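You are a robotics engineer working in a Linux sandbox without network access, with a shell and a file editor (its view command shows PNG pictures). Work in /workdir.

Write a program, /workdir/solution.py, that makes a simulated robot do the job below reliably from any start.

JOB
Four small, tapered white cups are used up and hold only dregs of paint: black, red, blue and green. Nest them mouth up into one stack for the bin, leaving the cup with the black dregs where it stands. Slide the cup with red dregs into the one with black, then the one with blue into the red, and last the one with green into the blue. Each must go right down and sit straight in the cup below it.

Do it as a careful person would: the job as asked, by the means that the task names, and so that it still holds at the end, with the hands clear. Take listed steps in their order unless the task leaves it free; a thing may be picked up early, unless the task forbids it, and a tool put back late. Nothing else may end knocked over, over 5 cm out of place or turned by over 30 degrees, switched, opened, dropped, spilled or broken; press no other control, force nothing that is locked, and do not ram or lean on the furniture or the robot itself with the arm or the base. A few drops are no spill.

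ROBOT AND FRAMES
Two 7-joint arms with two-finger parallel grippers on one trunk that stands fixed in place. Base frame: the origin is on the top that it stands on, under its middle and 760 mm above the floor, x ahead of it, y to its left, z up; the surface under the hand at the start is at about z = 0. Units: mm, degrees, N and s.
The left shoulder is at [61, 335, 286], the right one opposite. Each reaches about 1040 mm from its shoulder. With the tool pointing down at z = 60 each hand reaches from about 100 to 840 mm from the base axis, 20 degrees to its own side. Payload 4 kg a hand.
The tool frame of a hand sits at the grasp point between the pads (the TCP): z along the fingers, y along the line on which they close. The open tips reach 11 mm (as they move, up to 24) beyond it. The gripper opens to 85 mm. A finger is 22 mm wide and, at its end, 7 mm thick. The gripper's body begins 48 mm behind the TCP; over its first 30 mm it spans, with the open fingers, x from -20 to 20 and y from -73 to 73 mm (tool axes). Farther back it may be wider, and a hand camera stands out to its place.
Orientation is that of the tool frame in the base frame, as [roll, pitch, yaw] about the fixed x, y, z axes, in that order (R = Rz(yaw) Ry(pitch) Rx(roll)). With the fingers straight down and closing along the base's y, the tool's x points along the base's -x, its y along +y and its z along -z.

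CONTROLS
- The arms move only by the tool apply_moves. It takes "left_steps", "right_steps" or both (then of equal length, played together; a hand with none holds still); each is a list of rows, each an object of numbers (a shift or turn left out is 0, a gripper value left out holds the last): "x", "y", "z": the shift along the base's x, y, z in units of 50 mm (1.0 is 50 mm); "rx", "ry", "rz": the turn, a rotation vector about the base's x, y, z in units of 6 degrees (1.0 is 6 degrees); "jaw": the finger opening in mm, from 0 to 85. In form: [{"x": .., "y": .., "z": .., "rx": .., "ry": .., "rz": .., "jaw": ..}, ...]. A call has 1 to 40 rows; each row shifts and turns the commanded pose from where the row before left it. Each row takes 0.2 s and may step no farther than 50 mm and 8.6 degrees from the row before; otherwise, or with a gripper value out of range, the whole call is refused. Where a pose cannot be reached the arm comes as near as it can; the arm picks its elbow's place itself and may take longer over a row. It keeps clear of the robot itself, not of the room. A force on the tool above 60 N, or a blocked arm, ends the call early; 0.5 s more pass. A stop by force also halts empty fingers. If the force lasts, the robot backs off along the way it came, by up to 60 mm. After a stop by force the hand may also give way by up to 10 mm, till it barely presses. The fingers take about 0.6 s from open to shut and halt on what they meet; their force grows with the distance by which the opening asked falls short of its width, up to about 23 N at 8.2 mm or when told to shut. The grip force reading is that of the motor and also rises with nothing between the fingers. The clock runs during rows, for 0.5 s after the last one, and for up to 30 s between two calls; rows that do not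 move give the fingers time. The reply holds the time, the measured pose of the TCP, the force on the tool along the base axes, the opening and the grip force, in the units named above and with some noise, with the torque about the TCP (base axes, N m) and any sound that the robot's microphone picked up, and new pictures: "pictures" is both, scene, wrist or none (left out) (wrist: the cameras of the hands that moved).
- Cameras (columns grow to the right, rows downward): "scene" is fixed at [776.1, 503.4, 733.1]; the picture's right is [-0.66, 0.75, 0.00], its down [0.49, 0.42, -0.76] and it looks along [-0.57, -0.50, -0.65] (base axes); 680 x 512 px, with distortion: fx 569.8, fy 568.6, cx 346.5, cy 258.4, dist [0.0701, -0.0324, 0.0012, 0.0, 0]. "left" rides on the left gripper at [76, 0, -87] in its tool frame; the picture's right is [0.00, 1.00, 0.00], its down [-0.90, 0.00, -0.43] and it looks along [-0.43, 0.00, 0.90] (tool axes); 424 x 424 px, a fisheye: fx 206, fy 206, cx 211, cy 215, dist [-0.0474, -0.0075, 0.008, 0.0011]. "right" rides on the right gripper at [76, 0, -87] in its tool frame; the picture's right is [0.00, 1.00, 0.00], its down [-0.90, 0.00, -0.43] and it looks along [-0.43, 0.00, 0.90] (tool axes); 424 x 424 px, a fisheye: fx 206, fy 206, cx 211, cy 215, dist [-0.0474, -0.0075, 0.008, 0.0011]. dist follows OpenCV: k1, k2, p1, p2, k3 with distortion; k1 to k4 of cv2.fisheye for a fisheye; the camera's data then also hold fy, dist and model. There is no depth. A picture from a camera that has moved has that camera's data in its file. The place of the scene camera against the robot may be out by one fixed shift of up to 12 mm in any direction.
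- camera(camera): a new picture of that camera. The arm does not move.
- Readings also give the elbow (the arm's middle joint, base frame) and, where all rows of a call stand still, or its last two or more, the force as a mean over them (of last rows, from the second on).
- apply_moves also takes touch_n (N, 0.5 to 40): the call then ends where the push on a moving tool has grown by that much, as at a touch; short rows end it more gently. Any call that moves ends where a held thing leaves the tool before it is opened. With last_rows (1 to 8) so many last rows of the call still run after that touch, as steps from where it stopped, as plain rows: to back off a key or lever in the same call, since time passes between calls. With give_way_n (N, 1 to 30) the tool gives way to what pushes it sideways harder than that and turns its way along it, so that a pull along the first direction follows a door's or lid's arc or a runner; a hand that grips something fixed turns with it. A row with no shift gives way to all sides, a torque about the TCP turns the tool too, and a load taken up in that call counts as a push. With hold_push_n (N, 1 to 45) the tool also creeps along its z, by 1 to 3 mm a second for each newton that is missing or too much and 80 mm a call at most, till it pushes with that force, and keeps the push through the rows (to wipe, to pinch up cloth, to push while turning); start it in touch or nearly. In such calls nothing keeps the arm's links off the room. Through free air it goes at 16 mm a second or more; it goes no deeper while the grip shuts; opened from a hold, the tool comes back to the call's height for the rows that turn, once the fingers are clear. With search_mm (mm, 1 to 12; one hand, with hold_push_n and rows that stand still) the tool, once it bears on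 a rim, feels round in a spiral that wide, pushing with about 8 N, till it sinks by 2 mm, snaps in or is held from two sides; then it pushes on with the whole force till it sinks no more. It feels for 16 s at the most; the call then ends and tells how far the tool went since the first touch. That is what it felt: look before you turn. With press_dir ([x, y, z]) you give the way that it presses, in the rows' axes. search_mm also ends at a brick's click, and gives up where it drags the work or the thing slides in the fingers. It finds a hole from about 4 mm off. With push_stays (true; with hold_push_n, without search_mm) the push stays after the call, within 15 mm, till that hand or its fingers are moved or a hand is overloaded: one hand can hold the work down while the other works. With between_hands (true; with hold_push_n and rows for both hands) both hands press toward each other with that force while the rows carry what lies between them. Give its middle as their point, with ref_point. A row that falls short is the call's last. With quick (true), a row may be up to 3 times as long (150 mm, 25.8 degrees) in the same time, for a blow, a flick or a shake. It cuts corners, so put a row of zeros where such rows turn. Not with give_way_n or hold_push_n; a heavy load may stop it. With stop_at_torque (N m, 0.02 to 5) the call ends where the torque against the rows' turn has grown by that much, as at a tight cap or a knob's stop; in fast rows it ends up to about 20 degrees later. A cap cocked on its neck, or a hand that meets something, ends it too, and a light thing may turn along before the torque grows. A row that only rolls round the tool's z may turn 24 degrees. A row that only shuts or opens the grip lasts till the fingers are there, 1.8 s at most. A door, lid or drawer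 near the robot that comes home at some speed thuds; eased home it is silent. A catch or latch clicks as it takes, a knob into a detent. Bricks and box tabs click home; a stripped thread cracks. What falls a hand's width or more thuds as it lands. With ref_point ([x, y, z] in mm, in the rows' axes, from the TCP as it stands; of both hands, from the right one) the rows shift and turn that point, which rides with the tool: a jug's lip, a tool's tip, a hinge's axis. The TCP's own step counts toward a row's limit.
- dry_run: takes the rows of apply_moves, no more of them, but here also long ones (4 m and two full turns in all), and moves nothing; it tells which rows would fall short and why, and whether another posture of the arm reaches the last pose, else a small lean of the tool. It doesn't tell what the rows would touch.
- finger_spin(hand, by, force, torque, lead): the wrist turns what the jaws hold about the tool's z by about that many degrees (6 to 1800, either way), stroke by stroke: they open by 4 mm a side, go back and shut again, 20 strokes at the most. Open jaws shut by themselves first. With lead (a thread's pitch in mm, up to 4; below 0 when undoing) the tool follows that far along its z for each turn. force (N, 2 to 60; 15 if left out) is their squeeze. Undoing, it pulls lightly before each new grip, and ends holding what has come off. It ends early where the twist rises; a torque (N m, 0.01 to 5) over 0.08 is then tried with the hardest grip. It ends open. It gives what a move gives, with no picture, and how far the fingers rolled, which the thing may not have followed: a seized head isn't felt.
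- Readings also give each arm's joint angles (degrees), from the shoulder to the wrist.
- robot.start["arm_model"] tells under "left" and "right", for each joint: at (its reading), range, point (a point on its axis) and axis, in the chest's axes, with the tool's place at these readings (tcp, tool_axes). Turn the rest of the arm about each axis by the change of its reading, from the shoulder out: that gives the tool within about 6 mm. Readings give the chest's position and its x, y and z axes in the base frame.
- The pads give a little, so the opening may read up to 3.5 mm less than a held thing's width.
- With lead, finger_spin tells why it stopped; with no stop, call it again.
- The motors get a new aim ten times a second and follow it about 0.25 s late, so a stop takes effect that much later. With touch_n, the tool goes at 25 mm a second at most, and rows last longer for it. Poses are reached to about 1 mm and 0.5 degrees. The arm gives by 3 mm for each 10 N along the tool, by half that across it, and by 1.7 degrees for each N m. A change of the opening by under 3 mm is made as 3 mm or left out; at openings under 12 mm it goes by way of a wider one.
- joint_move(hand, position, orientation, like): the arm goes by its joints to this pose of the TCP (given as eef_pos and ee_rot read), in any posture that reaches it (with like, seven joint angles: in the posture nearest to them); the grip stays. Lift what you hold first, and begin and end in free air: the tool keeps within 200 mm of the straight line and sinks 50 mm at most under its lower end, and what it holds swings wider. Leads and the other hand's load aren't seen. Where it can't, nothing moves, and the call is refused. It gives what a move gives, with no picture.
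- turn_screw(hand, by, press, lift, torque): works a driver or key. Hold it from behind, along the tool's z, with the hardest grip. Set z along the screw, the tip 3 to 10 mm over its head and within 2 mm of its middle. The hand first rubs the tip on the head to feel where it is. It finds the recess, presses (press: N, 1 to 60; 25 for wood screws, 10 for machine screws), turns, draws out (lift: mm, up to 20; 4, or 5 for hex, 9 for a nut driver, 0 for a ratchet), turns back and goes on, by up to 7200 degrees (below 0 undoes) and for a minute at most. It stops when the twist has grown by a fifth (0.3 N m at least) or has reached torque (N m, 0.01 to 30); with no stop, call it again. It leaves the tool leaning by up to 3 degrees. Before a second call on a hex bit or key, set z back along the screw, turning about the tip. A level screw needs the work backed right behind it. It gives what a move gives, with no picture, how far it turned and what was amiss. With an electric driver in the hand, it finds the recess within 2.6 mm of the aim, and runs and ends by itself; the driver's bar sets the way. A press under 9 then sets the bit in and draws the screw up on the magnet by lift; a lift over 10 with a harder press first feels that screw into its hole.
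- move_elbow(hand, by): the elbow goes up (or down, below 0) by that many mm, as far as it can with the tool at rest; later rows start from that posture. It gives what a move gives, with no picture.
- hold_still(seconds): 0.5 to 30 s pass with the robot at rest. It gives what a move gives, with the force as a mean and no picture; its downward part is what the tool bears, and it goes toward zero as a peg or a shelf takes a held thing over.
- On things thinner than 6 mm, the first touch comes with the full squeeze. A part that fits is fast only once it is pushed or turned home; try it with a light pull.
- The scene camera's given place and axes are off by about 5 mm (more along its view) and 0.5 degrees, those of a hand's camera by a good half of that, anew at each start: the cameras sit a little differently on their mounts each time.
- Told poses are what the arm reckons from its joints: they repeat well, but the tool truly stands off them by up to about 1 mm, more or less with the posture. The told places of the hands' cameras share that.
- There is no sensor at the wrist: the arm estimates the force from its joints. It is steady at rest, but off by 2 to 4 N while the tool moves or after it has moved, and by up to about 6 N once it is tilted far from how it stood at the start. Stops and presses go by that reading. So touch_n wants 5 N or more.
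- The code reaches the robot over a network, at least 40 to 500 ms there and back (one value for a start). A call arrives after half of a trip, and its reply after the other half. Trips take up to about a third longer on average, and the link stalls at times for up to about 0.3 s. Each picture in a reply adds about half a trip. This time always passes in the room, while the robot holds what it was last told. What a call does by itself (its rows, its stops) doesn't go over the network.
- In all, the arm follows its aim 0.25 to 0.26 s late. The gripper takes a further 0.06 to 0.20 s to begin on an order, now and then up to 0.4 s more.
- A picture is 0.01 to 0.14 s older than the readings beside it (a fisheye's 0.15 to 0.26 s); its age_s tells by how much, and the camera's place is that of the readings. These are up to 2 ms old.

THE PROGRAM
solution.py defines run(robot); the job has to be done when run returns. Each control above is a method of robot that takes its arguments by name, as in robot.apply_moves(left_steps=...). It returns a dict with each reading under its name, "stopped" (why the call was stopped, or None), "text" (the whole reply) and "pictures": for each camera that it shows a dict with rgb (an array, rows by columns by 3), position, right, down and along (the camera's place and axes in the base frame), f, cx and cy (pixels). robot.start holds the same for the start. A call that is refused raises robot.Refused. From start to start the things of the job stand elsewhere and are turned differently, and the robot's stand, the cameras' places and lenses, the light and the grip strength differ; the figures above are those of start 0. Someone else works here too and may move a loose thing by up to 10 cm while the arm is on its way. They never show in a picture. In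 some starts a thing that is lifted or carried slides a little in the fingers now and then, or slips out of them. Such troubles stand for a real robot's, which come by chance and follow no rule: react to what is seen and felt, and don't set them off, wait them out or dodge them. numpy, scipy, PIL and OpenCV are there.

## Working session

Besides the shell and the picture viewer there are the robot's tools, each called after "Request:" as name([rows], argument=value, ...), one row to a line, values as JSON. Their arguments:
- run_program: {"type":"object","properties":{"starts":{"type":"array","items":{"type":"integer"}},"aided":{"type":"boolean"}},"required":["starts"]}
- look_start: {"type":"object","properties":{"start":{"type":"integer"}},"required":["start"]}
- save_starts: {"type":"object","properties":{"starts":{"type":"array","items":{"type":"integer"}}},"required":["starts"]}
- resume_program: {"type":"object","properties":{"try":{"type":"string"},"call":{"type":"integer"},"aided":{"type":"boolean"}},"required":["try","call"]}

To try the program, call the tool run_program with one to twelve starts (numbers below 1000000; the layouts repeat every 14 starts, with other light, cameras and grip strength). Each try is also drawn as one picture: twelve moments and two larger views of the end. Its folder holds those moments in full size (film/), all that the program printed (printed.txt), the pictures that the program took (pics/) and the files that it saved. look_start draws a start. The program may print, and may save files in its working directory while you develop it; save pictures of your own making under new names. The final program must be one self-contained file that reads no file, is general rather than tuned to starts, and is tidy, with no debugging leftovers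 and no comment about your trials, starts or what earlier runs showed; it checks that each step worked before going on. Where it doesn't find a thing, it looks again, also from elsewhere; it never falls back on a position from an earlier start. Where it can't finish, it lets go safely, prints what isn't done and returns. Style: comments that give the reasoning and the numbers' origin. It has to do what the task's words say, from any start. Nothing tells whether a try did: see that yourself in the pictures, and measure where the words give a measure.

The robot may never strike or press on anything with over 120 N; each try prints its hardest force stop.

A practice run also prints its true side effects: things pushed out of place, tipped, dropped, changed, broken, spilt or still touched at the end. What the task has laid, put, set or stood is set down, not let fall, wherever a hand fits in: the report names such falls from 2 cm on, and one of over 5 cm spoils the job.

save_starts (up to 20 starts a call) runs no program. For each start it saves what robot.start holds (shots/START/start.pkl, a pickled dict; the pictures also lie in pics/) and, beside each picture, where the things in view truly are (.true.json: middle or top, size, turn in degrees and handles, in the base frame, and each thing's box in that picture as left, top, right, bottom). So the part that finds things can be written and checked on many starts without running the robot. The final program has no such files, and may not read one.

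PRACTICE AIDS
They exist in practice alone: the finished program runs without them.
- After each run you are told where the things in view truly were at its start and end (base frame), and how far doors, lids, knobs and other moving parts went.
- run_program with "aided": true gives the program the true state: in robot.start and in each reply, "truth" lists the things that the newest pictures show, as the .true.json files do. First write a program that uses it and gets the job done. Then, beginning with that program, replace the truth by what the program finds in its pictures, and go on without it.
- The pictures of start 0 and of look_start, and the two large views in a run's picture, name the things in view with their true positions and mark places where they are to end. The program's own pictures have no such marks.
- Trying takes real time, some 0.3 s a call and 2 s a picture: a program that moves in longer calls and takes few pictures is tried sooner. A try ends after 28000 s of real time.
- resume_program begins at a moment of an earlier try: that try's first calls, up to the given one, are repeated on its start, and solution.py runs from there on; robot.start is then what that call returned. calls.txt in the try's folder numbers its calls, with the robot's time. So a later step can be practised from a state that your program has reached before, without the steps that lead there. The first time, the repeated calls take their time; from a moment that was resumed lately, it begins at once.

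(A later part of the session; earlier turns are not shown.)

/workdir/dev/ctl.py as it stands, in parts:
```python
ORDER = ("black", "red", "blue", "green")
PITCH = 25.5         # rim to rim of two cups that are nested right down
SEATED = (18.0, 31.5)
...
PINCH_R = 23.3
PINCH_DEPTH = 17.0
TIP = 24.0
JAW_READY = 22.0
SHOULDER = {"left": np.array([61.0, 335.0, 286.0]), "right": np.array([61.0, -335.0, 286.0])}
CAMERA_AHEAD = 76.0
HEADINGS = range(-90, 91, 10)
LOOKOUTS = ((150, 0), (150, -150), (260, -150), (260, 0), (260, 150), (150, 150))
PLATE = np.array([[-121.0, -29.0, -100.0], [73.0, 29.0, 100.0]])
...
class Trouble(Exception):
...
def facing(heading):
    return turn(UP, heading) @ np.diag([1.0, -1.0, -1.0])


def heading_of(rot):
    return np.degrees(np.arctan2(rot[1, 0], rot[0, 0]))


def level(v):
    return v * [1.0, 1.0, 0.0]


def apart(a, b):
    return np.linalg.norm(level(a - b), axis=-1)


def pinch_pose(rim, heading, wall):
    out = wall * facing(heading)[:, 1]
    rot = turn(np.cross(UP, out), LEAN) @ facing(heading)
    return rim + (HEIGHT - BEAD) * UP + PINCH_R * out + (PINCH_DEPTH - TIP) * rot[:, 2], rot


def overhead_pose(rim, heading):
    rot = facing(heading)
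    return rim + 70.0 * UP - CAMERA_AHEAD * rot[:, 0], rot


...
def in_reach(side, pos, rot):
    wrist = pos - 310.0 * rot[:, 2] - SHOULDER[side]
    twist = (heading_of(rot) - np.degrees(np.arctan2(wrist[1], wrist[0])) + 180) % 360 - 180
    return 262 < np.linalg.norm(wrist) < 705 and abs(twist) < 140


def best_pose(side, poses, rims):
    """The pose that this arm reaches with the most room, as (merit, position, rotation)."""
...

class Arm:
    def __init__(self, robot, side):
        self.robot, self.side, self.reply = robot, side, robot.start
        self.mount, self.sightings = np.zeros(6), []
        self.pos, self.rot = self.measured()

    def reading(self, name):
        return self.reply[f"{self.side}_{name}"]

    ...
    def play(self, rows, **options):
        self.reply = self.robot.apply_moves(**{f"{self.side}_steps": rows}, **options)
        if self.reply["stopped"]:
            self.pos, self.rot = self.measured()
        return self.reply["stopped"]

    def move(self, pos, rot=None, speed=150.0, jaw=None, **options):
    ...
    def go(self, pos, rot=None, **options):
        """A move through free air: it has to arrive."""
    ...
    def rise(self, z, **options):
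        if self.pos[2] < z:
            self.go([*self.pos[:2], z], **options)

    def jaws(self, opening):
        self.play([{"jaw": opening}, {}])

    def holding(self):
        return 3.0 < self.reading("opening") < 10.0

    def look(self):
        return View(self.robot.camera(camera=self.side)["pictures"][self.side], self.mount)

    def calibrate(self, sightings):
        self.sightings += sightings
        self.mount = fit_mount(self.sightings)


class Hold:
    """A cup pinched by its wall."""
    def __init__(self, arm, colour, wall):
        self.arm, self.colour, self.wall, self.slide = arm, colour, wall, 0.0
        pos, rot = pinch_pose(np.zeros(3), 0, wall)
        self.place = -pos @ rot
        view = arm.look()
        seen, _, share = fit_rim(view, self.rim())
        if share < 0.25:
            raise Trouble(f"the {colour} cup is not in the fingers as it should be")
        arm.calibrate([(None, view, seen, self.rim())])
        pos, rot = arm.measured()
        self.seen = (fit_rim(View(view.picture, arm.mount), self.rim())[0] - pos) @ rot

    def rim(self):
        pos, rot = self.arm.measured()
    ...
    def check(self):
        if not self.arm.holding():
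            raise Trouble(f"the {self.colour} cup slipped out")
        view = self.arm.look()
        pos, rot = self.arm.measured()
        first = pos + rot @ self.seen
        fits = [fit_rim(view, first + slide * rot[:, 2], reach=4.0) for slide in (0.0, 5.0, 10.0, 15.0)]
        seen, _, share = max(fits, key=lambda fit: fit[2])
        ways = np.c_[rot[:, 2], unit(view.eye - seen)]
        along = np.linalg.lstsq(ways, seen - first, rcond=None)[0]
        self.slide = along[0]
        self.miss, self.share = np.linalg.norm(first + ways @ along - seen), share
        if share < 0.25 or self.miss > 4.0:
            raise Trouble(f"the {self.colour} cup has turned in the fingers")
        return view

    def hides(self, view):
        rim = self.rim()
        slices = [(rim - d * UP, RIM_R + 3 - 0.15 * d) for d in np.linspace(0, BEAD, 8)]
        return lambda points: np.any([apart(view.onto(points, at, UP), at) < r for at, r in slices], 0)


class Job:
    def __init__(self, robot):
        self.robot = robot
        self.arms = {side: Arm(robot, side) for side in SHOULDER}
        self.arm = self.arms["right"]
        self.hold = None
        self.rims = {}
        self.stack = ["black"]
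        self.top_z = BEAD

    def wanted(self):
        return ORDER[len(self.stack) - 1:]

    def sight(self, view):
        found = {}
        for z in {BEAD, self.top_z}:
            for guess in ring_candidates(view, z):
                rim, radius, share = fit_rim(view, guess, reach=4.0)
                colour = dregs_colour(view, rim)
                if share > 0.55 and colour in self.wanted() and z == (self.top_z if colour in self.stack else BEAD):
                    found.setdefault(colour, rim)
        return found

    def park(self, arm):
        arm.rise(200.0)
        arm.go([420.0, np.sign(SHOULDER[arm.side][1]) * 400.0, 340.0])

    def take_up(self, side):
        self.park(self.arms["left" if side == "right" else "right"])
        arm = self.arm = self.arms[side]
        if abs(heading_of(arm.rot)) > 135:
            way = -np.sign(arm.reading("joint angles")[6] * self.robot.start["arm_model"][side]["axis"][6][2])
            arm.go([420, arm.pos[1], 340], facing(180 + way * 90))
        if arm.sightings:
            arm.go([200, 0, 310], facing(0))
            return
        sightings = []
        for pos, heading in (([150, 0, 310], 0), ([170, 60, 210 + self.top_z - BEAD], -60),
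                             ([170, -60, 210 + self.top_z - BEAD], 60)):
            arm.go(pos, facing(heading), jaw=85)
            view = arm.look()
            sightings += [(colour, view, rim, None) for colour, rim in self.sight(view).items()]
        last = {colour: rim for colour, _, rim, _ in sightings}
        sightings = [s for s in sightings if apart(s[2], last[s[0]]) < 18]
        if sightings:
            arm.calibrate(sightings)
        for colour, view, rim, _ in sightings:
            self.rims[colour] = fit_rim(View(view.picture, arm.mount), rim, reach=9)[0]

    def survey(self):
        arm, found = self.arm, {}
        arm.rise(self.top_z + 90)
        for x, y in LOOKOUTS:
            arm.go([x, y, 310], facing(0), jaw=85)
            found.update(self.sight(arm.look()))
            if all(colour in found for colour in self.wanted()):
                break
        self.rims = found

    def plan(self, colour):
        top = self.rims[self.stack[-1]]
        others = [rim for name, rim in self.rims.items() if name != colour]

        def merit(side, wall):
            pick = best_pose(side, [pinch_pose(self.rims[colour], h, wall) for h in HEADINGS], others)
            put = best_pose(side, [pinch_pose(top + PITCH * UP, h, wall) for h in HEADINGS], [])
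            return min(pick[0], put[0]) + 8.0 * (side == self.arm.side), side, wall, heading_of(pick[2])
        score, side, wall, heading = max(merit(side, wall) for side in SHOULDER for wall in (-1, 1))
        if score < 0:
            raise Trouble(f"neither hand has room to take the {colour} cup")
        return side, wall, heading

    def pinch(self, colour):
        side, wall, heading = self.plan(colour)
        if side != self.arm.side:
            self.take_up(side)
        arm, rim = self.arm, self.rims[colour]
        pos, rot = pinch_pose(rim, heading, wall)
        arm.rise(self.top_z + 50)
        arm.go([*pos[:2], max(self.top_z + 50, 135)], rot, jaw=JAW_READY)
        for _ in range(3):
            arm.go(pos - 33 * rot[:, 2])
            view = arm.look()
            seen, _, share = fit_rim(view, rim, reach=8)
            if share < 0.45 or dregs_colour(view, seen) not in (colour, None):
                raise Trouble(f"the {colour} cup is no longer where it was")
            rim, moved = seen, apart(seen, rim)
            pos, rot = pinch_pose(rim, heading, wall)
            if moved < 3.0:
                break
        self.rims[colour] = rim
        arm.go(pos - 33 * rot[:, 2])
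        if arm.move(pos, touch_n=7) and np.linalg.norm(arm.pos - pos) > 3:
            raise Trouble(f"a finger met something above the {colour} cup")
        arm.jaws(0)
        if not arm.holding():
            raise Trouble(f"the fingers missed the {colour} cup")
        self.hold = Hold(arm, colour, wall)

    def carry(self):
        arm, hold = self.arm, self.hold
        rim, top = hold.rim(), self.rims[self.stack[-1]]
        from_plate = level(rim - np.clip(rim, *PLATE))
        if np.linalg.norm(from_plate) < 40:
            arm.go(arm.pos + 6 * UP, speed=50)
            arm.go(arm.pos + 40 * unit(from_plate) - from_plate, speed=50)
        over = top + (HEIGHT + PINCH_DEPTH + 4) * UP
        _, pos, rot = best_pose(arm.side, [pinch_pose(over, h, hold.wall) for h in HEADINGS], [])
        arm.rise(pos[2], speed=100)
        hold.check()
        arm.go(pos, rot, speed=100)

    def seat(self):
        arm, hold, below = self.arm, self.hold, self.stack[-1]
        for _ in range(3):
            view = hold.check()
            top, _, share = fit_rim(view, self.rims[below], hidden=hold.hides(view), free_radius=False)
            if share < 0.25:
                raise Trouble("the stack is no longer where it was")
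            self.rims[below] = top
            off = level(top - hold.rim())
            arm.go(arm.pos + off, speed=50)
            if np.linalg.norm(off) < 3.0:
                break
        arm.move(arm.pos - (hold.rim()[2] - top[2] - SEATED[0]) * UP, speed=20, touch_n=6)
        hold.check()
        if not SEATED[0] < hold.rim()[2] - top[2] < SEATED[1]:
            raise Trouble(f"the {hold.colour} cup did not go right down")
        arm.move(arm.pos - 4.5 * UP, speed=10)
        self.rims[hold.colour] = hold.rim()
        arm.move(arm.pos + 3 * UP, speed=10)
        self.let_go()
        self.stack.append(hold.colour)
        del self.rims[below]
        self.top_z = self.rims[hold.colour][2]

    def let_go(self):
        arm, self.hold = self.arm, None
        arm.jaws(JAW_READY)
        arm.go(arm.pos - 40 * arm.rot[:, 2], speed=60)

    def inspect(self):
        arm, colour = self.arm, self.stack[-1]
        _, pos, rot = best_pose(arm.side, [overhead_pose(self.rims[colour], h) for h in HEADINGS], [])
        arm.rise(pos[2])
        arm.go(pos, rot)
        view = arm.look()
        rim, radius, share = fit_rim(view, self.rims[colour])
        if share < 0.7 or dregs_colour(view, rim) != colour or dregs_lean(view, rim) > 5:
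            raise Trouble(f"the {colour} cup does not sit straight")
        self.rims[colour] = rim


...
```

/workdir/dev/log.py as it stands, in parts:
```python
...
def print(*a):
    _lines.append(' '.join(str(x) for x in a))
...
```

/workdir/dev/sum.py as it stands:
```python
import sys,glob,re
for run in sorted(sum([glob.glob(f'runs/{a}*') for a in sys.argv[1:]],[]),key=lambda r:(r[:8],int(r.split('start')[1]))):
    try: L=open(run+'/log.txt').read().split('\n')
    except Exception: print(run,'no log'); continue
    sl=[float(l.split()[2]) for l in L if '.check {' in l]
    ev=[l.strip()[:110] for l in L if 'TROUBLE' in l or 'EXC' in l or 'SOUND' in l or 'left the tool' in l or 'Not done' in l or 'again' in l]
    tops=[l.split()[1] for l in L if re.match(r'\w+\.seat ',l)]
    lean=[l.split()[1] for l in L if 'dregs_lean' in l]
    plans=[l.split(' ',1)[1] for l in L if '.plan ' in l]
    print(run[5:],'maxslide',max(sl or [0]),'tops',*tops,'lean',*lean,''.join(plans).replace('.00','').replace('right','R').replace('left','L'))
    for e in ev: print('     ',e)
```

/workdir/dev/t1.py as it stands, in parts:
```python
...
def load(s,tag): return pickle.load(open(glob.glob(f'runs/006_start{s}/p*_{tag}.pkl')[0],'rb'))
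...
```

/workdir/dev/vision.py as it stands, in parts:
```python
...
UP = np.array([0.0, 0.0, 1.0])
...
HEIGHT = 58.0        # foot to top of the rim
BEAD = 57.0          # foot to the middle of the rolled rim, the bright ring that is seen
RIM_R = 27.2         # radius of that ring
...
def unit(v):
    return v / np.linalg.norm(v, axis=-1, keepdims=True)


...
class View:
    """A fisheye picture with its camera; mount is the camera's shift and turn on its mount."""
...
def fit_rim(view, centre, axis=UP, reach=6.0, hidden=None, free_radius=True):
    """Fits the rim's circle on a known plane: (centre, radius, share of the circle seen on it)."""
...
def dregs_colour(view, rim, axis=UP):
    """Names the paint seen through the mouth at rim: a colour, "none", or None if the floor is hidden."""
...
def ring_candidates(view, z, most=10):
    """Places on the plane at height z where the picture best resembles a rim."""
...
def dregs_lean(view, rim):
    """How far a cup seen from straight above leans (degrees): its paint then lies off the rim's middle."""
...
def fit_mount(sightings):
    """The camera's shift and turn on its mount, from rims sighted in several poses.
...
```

```bash
cd /workdir && python3 - <<'E'
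s=open('dev/ctl.py').read()
a=s.index('class Job:')
s=s[:a].replace('PINCH_DEPTH = 17.0','PINCH_DEPTH = 20.0').replace('PITCH = 25.5 ','PITCH = 26.0 ')
s+='''class Job:
    def __init__(self, robot):
        self.robot = robot
        self.arms = {side: Arm(robot, side) for side in SHOULDER}
        self.arm = None
        self.hold = None
        self.rims = {}
        self.top = "black"
        self.proved = "black"

    def ceiling(self):
        return max([rim[2] for rim in self.rims.values()] + [stacked_z(self.top)])

    def park(self, arm):
        arm.rise(self.ceiling() + 120)
        arm.go([420.0, np.sign(SHOULDER[arm.side][1]) * 400.0, 340.0])

    def take_up(self, side):
        self.park(self.arms["left" if side == "right" else "right"])
        arm = self.arm = self.arms[side]
        if abs(heading_of(arm.rot)) > 135:
            way = -np.sign(arm.reading("joint angles")[6] * self.robot.start["arm_model"][side]["axis"][6][2])
            arm.go([420, arm.pos[1], 340], facing(180 + way * 90))
        arm.go([*LOOKOUTS[0], 310], facing(0), jaw=85)
        if arm.sightings:
            return
        views = [arm.look()]
        for y, heading in ((60, -60), (-60, 60)):
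            arm.go([170, y, self.ceiling() + 153], facing(heading))
            views.append(arm.look())
        sightings = [(colour, view, rim, None) for view in views for colour, rim in sight(view).items()]
        last = {colour: rim for colour, _, rim, _ in sightings}
        arm.calibrate([s for s in sightings if np.linalg.norm(s[2] - last[s[0]]) < 18])
        self.note({colour: fit_rim(View(view.picture, arm.mount), rim, reach=9)[0]
                   for colour, view, rim, _ in sightings})

    def note(self, rims):
        """Takes over what was seen, and tells whether that accounts for all four cups."""
        self.rims = {colour: rims[colour] for colour in ORDER if colour in rims}
        tops = [colour for colour, rim in self.rims.items() if abs(rim[2] - stacked_z(colour)) < 1]
        if tops:
            self.top = tops[0]
        held = [self.hold.colour] if self.hold else []
        return bool(tops) and all(colour in [*rims, *held] for colour in ORDER[ORDER.index(self.top):])

    def survey(self):
        arm, found = self.arm, {}
        z = self.ceiling() + 120 if self.hold else 310.0
        arm.rise(self.ceiling() + 120)
        for x, y in LOOKOUTS:
            arm.go([x, y, z], arm.rot if self.hold else facing(0))
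            found.update(sight(arm.look()))
            if self.note(found):
                break

    def plan(self, colour):
        if colour not in self.rims or self.top not in self.rims:
            raise Trouble(f"the {colour if self.top in self.rims else self.top} cup is not to be seen")
        others = [rim for name, rim in self.rims.items() if name != colour]
        goal = self.rims[self.top] + (colour != self.top) * PITCH * UP

        def merit(side, wall):
            pick = best_pose(side, [pinch_pose(self.rims[colour], h, wall) for h in HEADINGS], others)
            put = best_pose(side, [pinch_pose(goal, h, wall) for h in HEADINGS], [])
            return min(pick[0], put[0]) + 8.0 * (side == self.arm.side), side, wall, heading_of(pick[2])
        score, side, wall, heading = max(merit(side, wall) for side in SHOULDER for wall in (-1, 1))
        if score < 0:
            raise Trouble(f"neither hand has room to take the {colour} cup")
        return side, wall, heading

    def pinch(self, colour):
        side, wall, heading = self.plan(colour)
        if side != self.arm.side:
            self.take_up(side)
            side, wall, heading = self.plan(colour)
        arm, rim = self.arm, self.rims[colour]
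        pos, rot = pinch_pose(rim, heading, wall)
        arm.rise(self.ceiling() + 50)
        arm.go([*pos[:2], max(self.ceiling() + 50, 135)], rot, jaw=JAW_READY)
        for _ in range(3):
            arm.go(pos - HOVER * rot[:, 2])
            view = arm.look()
            seen, _, share = fit_rim(view, rim, reach=8)
            if share < 0.45 or dregs_colour(view, seen) not in (colour, None):
                raise Trouble(f"the {colour} cup is no longer where it was")
            rim, moved = seen, apart(seen, rim)
            pos, rot = pinch_pose(rim, heading, wall)
            if moved < 3.0:
                break
        self.rims[colour] = rim
        arm.go(pos - HOVER * rot[:, 2])
        if arm.move(pos, touch_n=7) and np.linalg.norm(arm.pos - pos) > 3:
            raise Trouble(f"a finger met something above the {colour} cup")
        arm.jaws(0)
        if not arm.holding():
            raise Trouble(f"the fingers missed the {colour} cup")
        self.hold = Hold(arm, colour, wall)
        del self.rims[colour]
        self.hold.learn()

    def carry(self, goal):
        arm, hold = self.arm, self.hold
        rim = hold.rim()
        from_plate = level(rim - np.clip(rim, *PLATE))
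        if np.linalg.norm(from_plate) < 40 and rim[2] < BEAD + 5:
            arm.go(arm.pos + 6 * UP, speed=50)
            arm.go(arm.pos + 40 * unit(from_plate) - from_plate, speed=50)
        way = np.linspace(hold.rim(), goal, 30)
        z = self.ceiling()
        if apart(way, np.clip(way, *PLATE)).min() < 35:
            z = max(z, PLATE[1, 2])
        over = level(goal) + (z + HEIGHT + PINCH_DEPTH + 3) * UP
        _, pos, rot = best_pose(arm.side, [pinch_pose(over, h, hold.wall) for h in HEADINGS], [])
        arm.rise(pos[2], speed=100)
        if not arm.holding():
            raise Trouble(f"the {hold.colour} cup slipped out")
        arm.go(pos, rot, speed=100)

    def aim(self):
        arm, hold = self.arm, self.hold
        for _ in range(3):
            view = hold.check()
            top, _, share = fit_rim(view, self.rims[self.top], hidden=hold.hides(view), free_radius=False)
            if share < 0.25:
                raise Trouble("the stack is no longer where it was")
            self.rims[self.top] = top
            off = level(top - hold.rim())
            arm.go(arm.pos + off, speed=50)
            if np.linalg.norm(off) < 3.0:
                return
        raise Trouble(f"the {hold.colour} cup would not line up with the stack")

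    def seat(self):
        arm, hold = self.arm, self.hold
        z = stacked_z(hold.colour)
        arm.move(arm.pos + (z - 8 - hold.rim()[2]) * UP, speed=20, touch_n=6)
        hold.check()
        if abs(hold.rim()[2] - z) > 6.0:
            hold.sound = False
            raise Trouble(f"the {hold.colour} cup did not go right down")
        arm.move(arm.pos - 4.5 * UP, speed=10)
        arm.move(arm.pos + 3.5 * UP, speed=10)
        self.rims.pop(self.top, None)
        self.top = hold.colour
        self.let_go(z)

    def set_down(self):
        arm, hold = self.arm, self.hold
        steps = np.arange(-90.0, 91.0, 15.0)
        spots = [level(hold.origin) + [x, y, BEAD] for x in steps for y in steps]

        def merit(spot):
            room = min([apart(spot, rim) for rim in self.rims.values()] + [45 + apart(spot, np.clip(spot, *PLATE)), 85])
            reached = in_reach(arm.side, *pinch_pose(spot, 0, hold.wall)) and 100 < spot[0] < 270
            return room - 0.1 * apart(spot, hold.origin) - 1000 * (not reached)
        self.carry(max(spots, key=merit))
        arm.go(arm.pos + (BEAD + PINCH_DEPTH + 5 - hold.rim()[2] - hold.slide) * UP, speed=100)
        arm.move(arm.pos + (BEAD - 6 - hold.rim()[2]) * UP, speed=20, touch_n=6)
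        self.let_go(BEAD)

    def let_go(self, z):
        arm, hold, self.hold = self.arm, self.hold, None
        self.rims[hold.colour] = level(hold.rim()) + z * UP
        arm.jaws(JAW_READY)
        arm.go(arm.pos - 45 * arm.rot[:, 2], speed=60)

    def inspect(self):
        arm, colour = self.arm, self.top
        if colour not in self.rims:
            raise Trouble("the stack is not to be seen")
        _, pos, rot = best_pose(arm.side, [overhead_pose(self.rims[colour], h) for h in HEADINGS], [])
        arm.rise(pos[2])
        arm.go(pos, rot)
        view = arm.look()
        rim, radius, share = fit_rim(view, self.rims[colour])
        if share < 0.7 or dregs_colour(view, rim) != colour:
            raise Trouble(f"the {colour} cup is not seen on top of the stack")
        self.rims[colour] = rim
        too_high = (view.eye - rim)[2] * (1 - RIM_R / radius)
        return dregs_lean(view, rim) < 4.0 and too_high < 7.0

    def work(self):
        if self.arm is None:
            self.take_up("right")
        while self.proved != ORDER[-1]:
            if self.top != self.proved and not self.hold:
                if self.top == "black" or self.inspect():
                    self.proved = self.top
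                else:
                    self.pinch(self.top)
                    self.seat()
                continue
            if not self.hold:
                self.pinch(ORDER[ORDER.index(self.top) + 1])
            if self.top not in self.rims:
                raise Trouble("the stack is not to be seen")
            self.carry(self.rims[self.top])
            self.aim()
            self.seat()

    def recover(self):
        arm = self.arm
        if not arm.holding():
            self.hold = None
            arm.jaws(max(JAW_READY, arm.reading("opening")))
        self.survey()
        if self.hold and not self.hold.sound:
            self.set_down()


def run(robot):
    job = Job(robot)
    for attempt in range(6):
        try:
            if attempt:
                job.recover()
            job.work()
            break
        except Trouble as trouble:
            print("TROUBLE", trouble)
    job.arm.go(job.arm.pos + [60, 0, 60])
'''
s=s.replace('''class Arm:''','''def stacked_z(colour):
    return BEAD + PITCH * ORDER.index(colour)


def sight(view):
    best = {}
    for z in map(stacked_z, ORDER):
        for guess in ring_candidates(view, z):
            rim, radius, share = fit_rim(view, guess, reach=4.0)
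            colour = dregs_colour(view, rim)
            if share > 0.55 and colour in ORDER and z in (BEAD, stacked_z(colour)):
                misfit = abs(radius - RIM_R - 0.3) - share
                if colour not in best or misfit < best[colour][0]:
                    best[colour] = misfit, rim
    return {colour: rim for colour, (_, rim) in best.items()}


class Arm:''')
s=s.replace('JAW_READY = 22.0','JAW_READY = 22.0\nHOVER = 36.0')
s=s.replace('''        self.place = -pos @ rot
        view = arm.look()
''','''        self.place = -pos @ rot
        self.origin, self.sound = self.rim(), False

    def learn(self):
        arm, colour = self.arm, self.colour
        view = arm.look()
''').replace('''self.rim())[0] - pos) @ rot
''','''self.rim())[0] - pos) @ rot
        self.sound = True
''').replace('''        if share < 0.25 or self.miss > 4.0:
''','''        if share < 0.25 or self.miss > 4.0:
            self.sound = False
''').replace('''        self.mount = fit_mount(self.sightings)''','''        if self.sightings:
            self.mount = fit_mount(self.sightings)''')
open('dev/ctl.py','w').write(s)
E
cat > dev/t4.py <<'E'
# offline check of sight() over logged pictures: colour, level and place against the truth
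import sys,glob,pickle,re,time
exec(open('dev/vision.py').read()+open('dev/ctl.py').read())
from multiprocessing import Pool
def one(f):
    d=pickle.load(open(f,'rb'))
    if d['hand']=='scene' or d['last'][d['hand']+'_eef_pos'][2]<200: return []
    v=View(d['pic'],np.zeros(6)); t=time.time(); r=sight(v); t=time.time()-t
    cups=[np.array(t['centre'])+28*UP for t in d['truth'] if t['name'] in('small cup','black paint cup')]
    out=[]
    for c,rim in r.items():
        e=min(cups,key=lambda p:np.linalg.norm(p-rim))-rim
        out.append((f,c,e,fit_rim(v,rim)[1],t))
    return out
if __name__=='__main__':
    fs=sorted(sum([glob.glob(f'runs/{a}*/p*.pkl') for a in sys.argv[1:]],[]))
    R=sum(Pool(4).map(one,fs),[])
    print(len(R),'sightings; time',np.mean([r[4] for r in R]),'radius',np.percentile([r[3] for r in R],[0,1,10,50,90,99,100]).round(2))
    for r in R:
        if np.linalg.norm(r[2])>12: print(r[0],r[1],r[2].round(1),round(r[3],2))
E
nproc; time python3 dev/t4.py 012 013
```

```text
2
235 sightings; time 1.6049801694585921 radius [26.39 26.55 26.96 27.41 27.76 28.09 28.3 ]
runs/012_start10/p01_right.pkl red [  0.8  -9.8 -26. ] 26.53
runs/013_start24/p01_right.pkl red [ -2.8 -19.2 -26. ] 26.59
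real	0m33.757s
user	1m5.074s
sys	0m0.828s
```

```bash
cd /workdir && python3 - <<'E'
s=open('dev/ctl.py').read()
a=s.index('def sight(view):'); b=s.index('class Arm:')
s=s[:a]+'''def sight(view, heights):
    """The cups whose rims may lie at these heights, as (colour, view, rim, misfit)."""
    found = []
    for z in heights:
        for guess in ring_candidates(view, z):
            rim, radius, share = fit_rim(view, guess, reach=4.0)
            colour = dregs_colour(view, rim)
            if share > 0.55 and colour in ORDER:
                found.append((colour, view, rim, abs(radius - RIM_R - 0.3) - share))
    return found


'''+s[b:]
a=s.index('        sightings = [(colour, view, rim, None) for view in views'); b=s.index('    def plan(self')
s=s[:a]+'''        found = [cup for view in views for cup in sight(view, self.heights)]
        self.note(found)
        arm.calibrate([(colour, view, rim, None) for colour, view, rim, _ in found
                       if colour in self.rims and np.linalg.norm(rim - self.rims[colour]) < 18])
        if not self.note([cup for view in views for cup in sight(View(view.picture, arm.mount), self.heights)]):
            self.survey()

    def note(self, found):
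        """Takes over what was seen, and tells whether that accounts for all four cups."""
        self.rims, top = {}, None
        for colour in ORDER:
            heights = (BEAD,) if top else (BEAD, stacked_z(colour))
            fits = [cup for cup in found if cup[0] == colour and cup[2][2] in heights]
            if fits:
                self.rims[colour] = min(fits, key=lambda cup: cup[3])[2]
                if self.rims[colour][2] == stacked_z(colour):
                    top = self.top = colour
        known = [*self.rims, self.hold and self.hold.colour]
        return bool(top) and all(colour in known for colour in ORDER[ORDER.index(top):])

    def survey(self):
        arm, found = self.arm, []
        z = self.ceiling() + 120 if self.hold else 310.0
        arm.rise(self.ceiling() + 120)
        for x, y in LOOKOUTS:
            arm.go([x, y, z], arm.rot if self.hold else facing(0))
            found += sight(arm.look(), self.heights)
            if self.note(found):
                break

'''+s[b:]
s=s.replace('''        self.proved = "black"
''','''        self.proved = "black"
        self.heights = {BEAD}
''').replace('''        del self.rims[colour]
        self.hold.learn()''','''        del self.rims[colour]
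        self.heights.add(stacked_z(colour))
        self.hold.learn()''').replace('''        self.rims[hold.colour] = level(hold.rim()) + z * UP''','''        self.rims[hold.colour] = np.array([*hold.rim()[:2], z])''')
open('dev/ctl.py','w').write(s)
E
cat > dev/fault.py <<'E'


# ---- development: injected faults ----
import os as _os
_work = _run
def _faulty(robot):
    rng = np.random.default_rng(int(abs(robot.start['pictures']['scene']['position']).sum() * 1000) + SEED)
    kind = rng.choice(KINDS); nth = int(rng.integers(1, 4))
    print('FAULT', kind, nth)
    count = dict(carry=0, pinch=0)
    carry, pinch, go = Job.carry, Job.pinch, Arm.go
    def drop(arm, pos, rot, frac):
        rot = arm.rot if rot is None else rot
        shift = np.array(pos) - arm.pos
        n = max(int(np.ceil(np.linalg.norm(shift) / 20)), 1); k = int(frac * n)
        spin = Rotation.from_matrix(rot @ arm.rot.T).as_rotvec(degrees=True)
        n = max(n, int(np.abs(spin).max() / 8) + 1)
        rows = [dict(zip(("x", "y", "z", "rx", "ry", "rz"), map(float, np.r_[shift / 50, spin / 6] / n))) for _ in range(n)] + [{} for _ in range(6)]
        rows[k]['jaw'] = 16; rows[k + 4]['jaw'] = 0
        arm.pos, arm.rot = np.array(pos, float), rot
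        arm.play(rows)
    def my_carry(job, goal):
        count['carry'] += 1
        if count['carry'] == nth and kind in ('lift', 'way', 'over'):
            def my_go(arm, pos, rot=None, **o):
                lifting = pos[2] - arm.pos[2] > 30
                if (kind == 'lift' and lifting) or (kind == 'way' and rot is not None):
                    Arm.go = go
                    return drop(arm, pos, rot, rng.uniform(0.1, 0.8))
                go(arm, pos, rot, **o)
                if kind == 'over' and rot is not None:
                    Arm.go = go
                    drop(arm, arm.pos, None, 0)
            Arm.go = my_go
        if count['carry'] == nth and kind == 'stack':
            a = rng.uniform(0, 6.3); d = rng.uniform(8, 70)
            job.rims[job.top] = goal = goal + [d * np.cos(a), d * np.sin(a), 0]; print('FAULT shift', d)
        carry(job, goal)
    def my_pinch(job, colour):
        count['pinch'] += 1
        if count['pinch'] == nth and kind == 'cup':
            a = rng.uniform(0, 6.3); d = rng.uniform(8, 60)
            job.rims[colour] = job.rims[colour] + [d * abs(np.cos(a)), d * np.sin(a), 0]; print('FAULT shift', d)
        pinch(job, colour)
    Job.carry, Job.pinch = my_carry, my_pinch
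    _work(robot)
_run = _faulty
E
cat > dev/build.sh <<'E'
#!/bin/bash
# build.sh            -> logged program;  build.sh SEED kinds...  -> with injected faults
cd /workdir
cat dev/vision.py dev/ctl.py dev/log.py > solution.py
if [ -n "$1" ]; then s=$1; shift; cat dev/fault.py >> solution.py; echo "SEED = $s; KINDS = '$*'.split()" >> solution.py; fi
python3 -c "import solution"
E
chmod +x dev/build.sh; dev/build.sh 0 lift way way over; sed -i "s/'TROUBLE' in l or/'TROUBLE' in l or 'FAULT' in l or/" dev/sum.py
python3 - <<'E'
s=open('/workdir/dev/sum.py').read()
s+='''    state=[]
    for l in L:
        if ' T ' in l:
            c=l.split(' T ')[1].split()
            state=[state[i] if x=='.' else x for i,x in enumerate(c)]
    if ev: print('      end',*state)
'''
open('/workdir/dev/sum.py','w').write(s)
E
```

```text
(no output)
```

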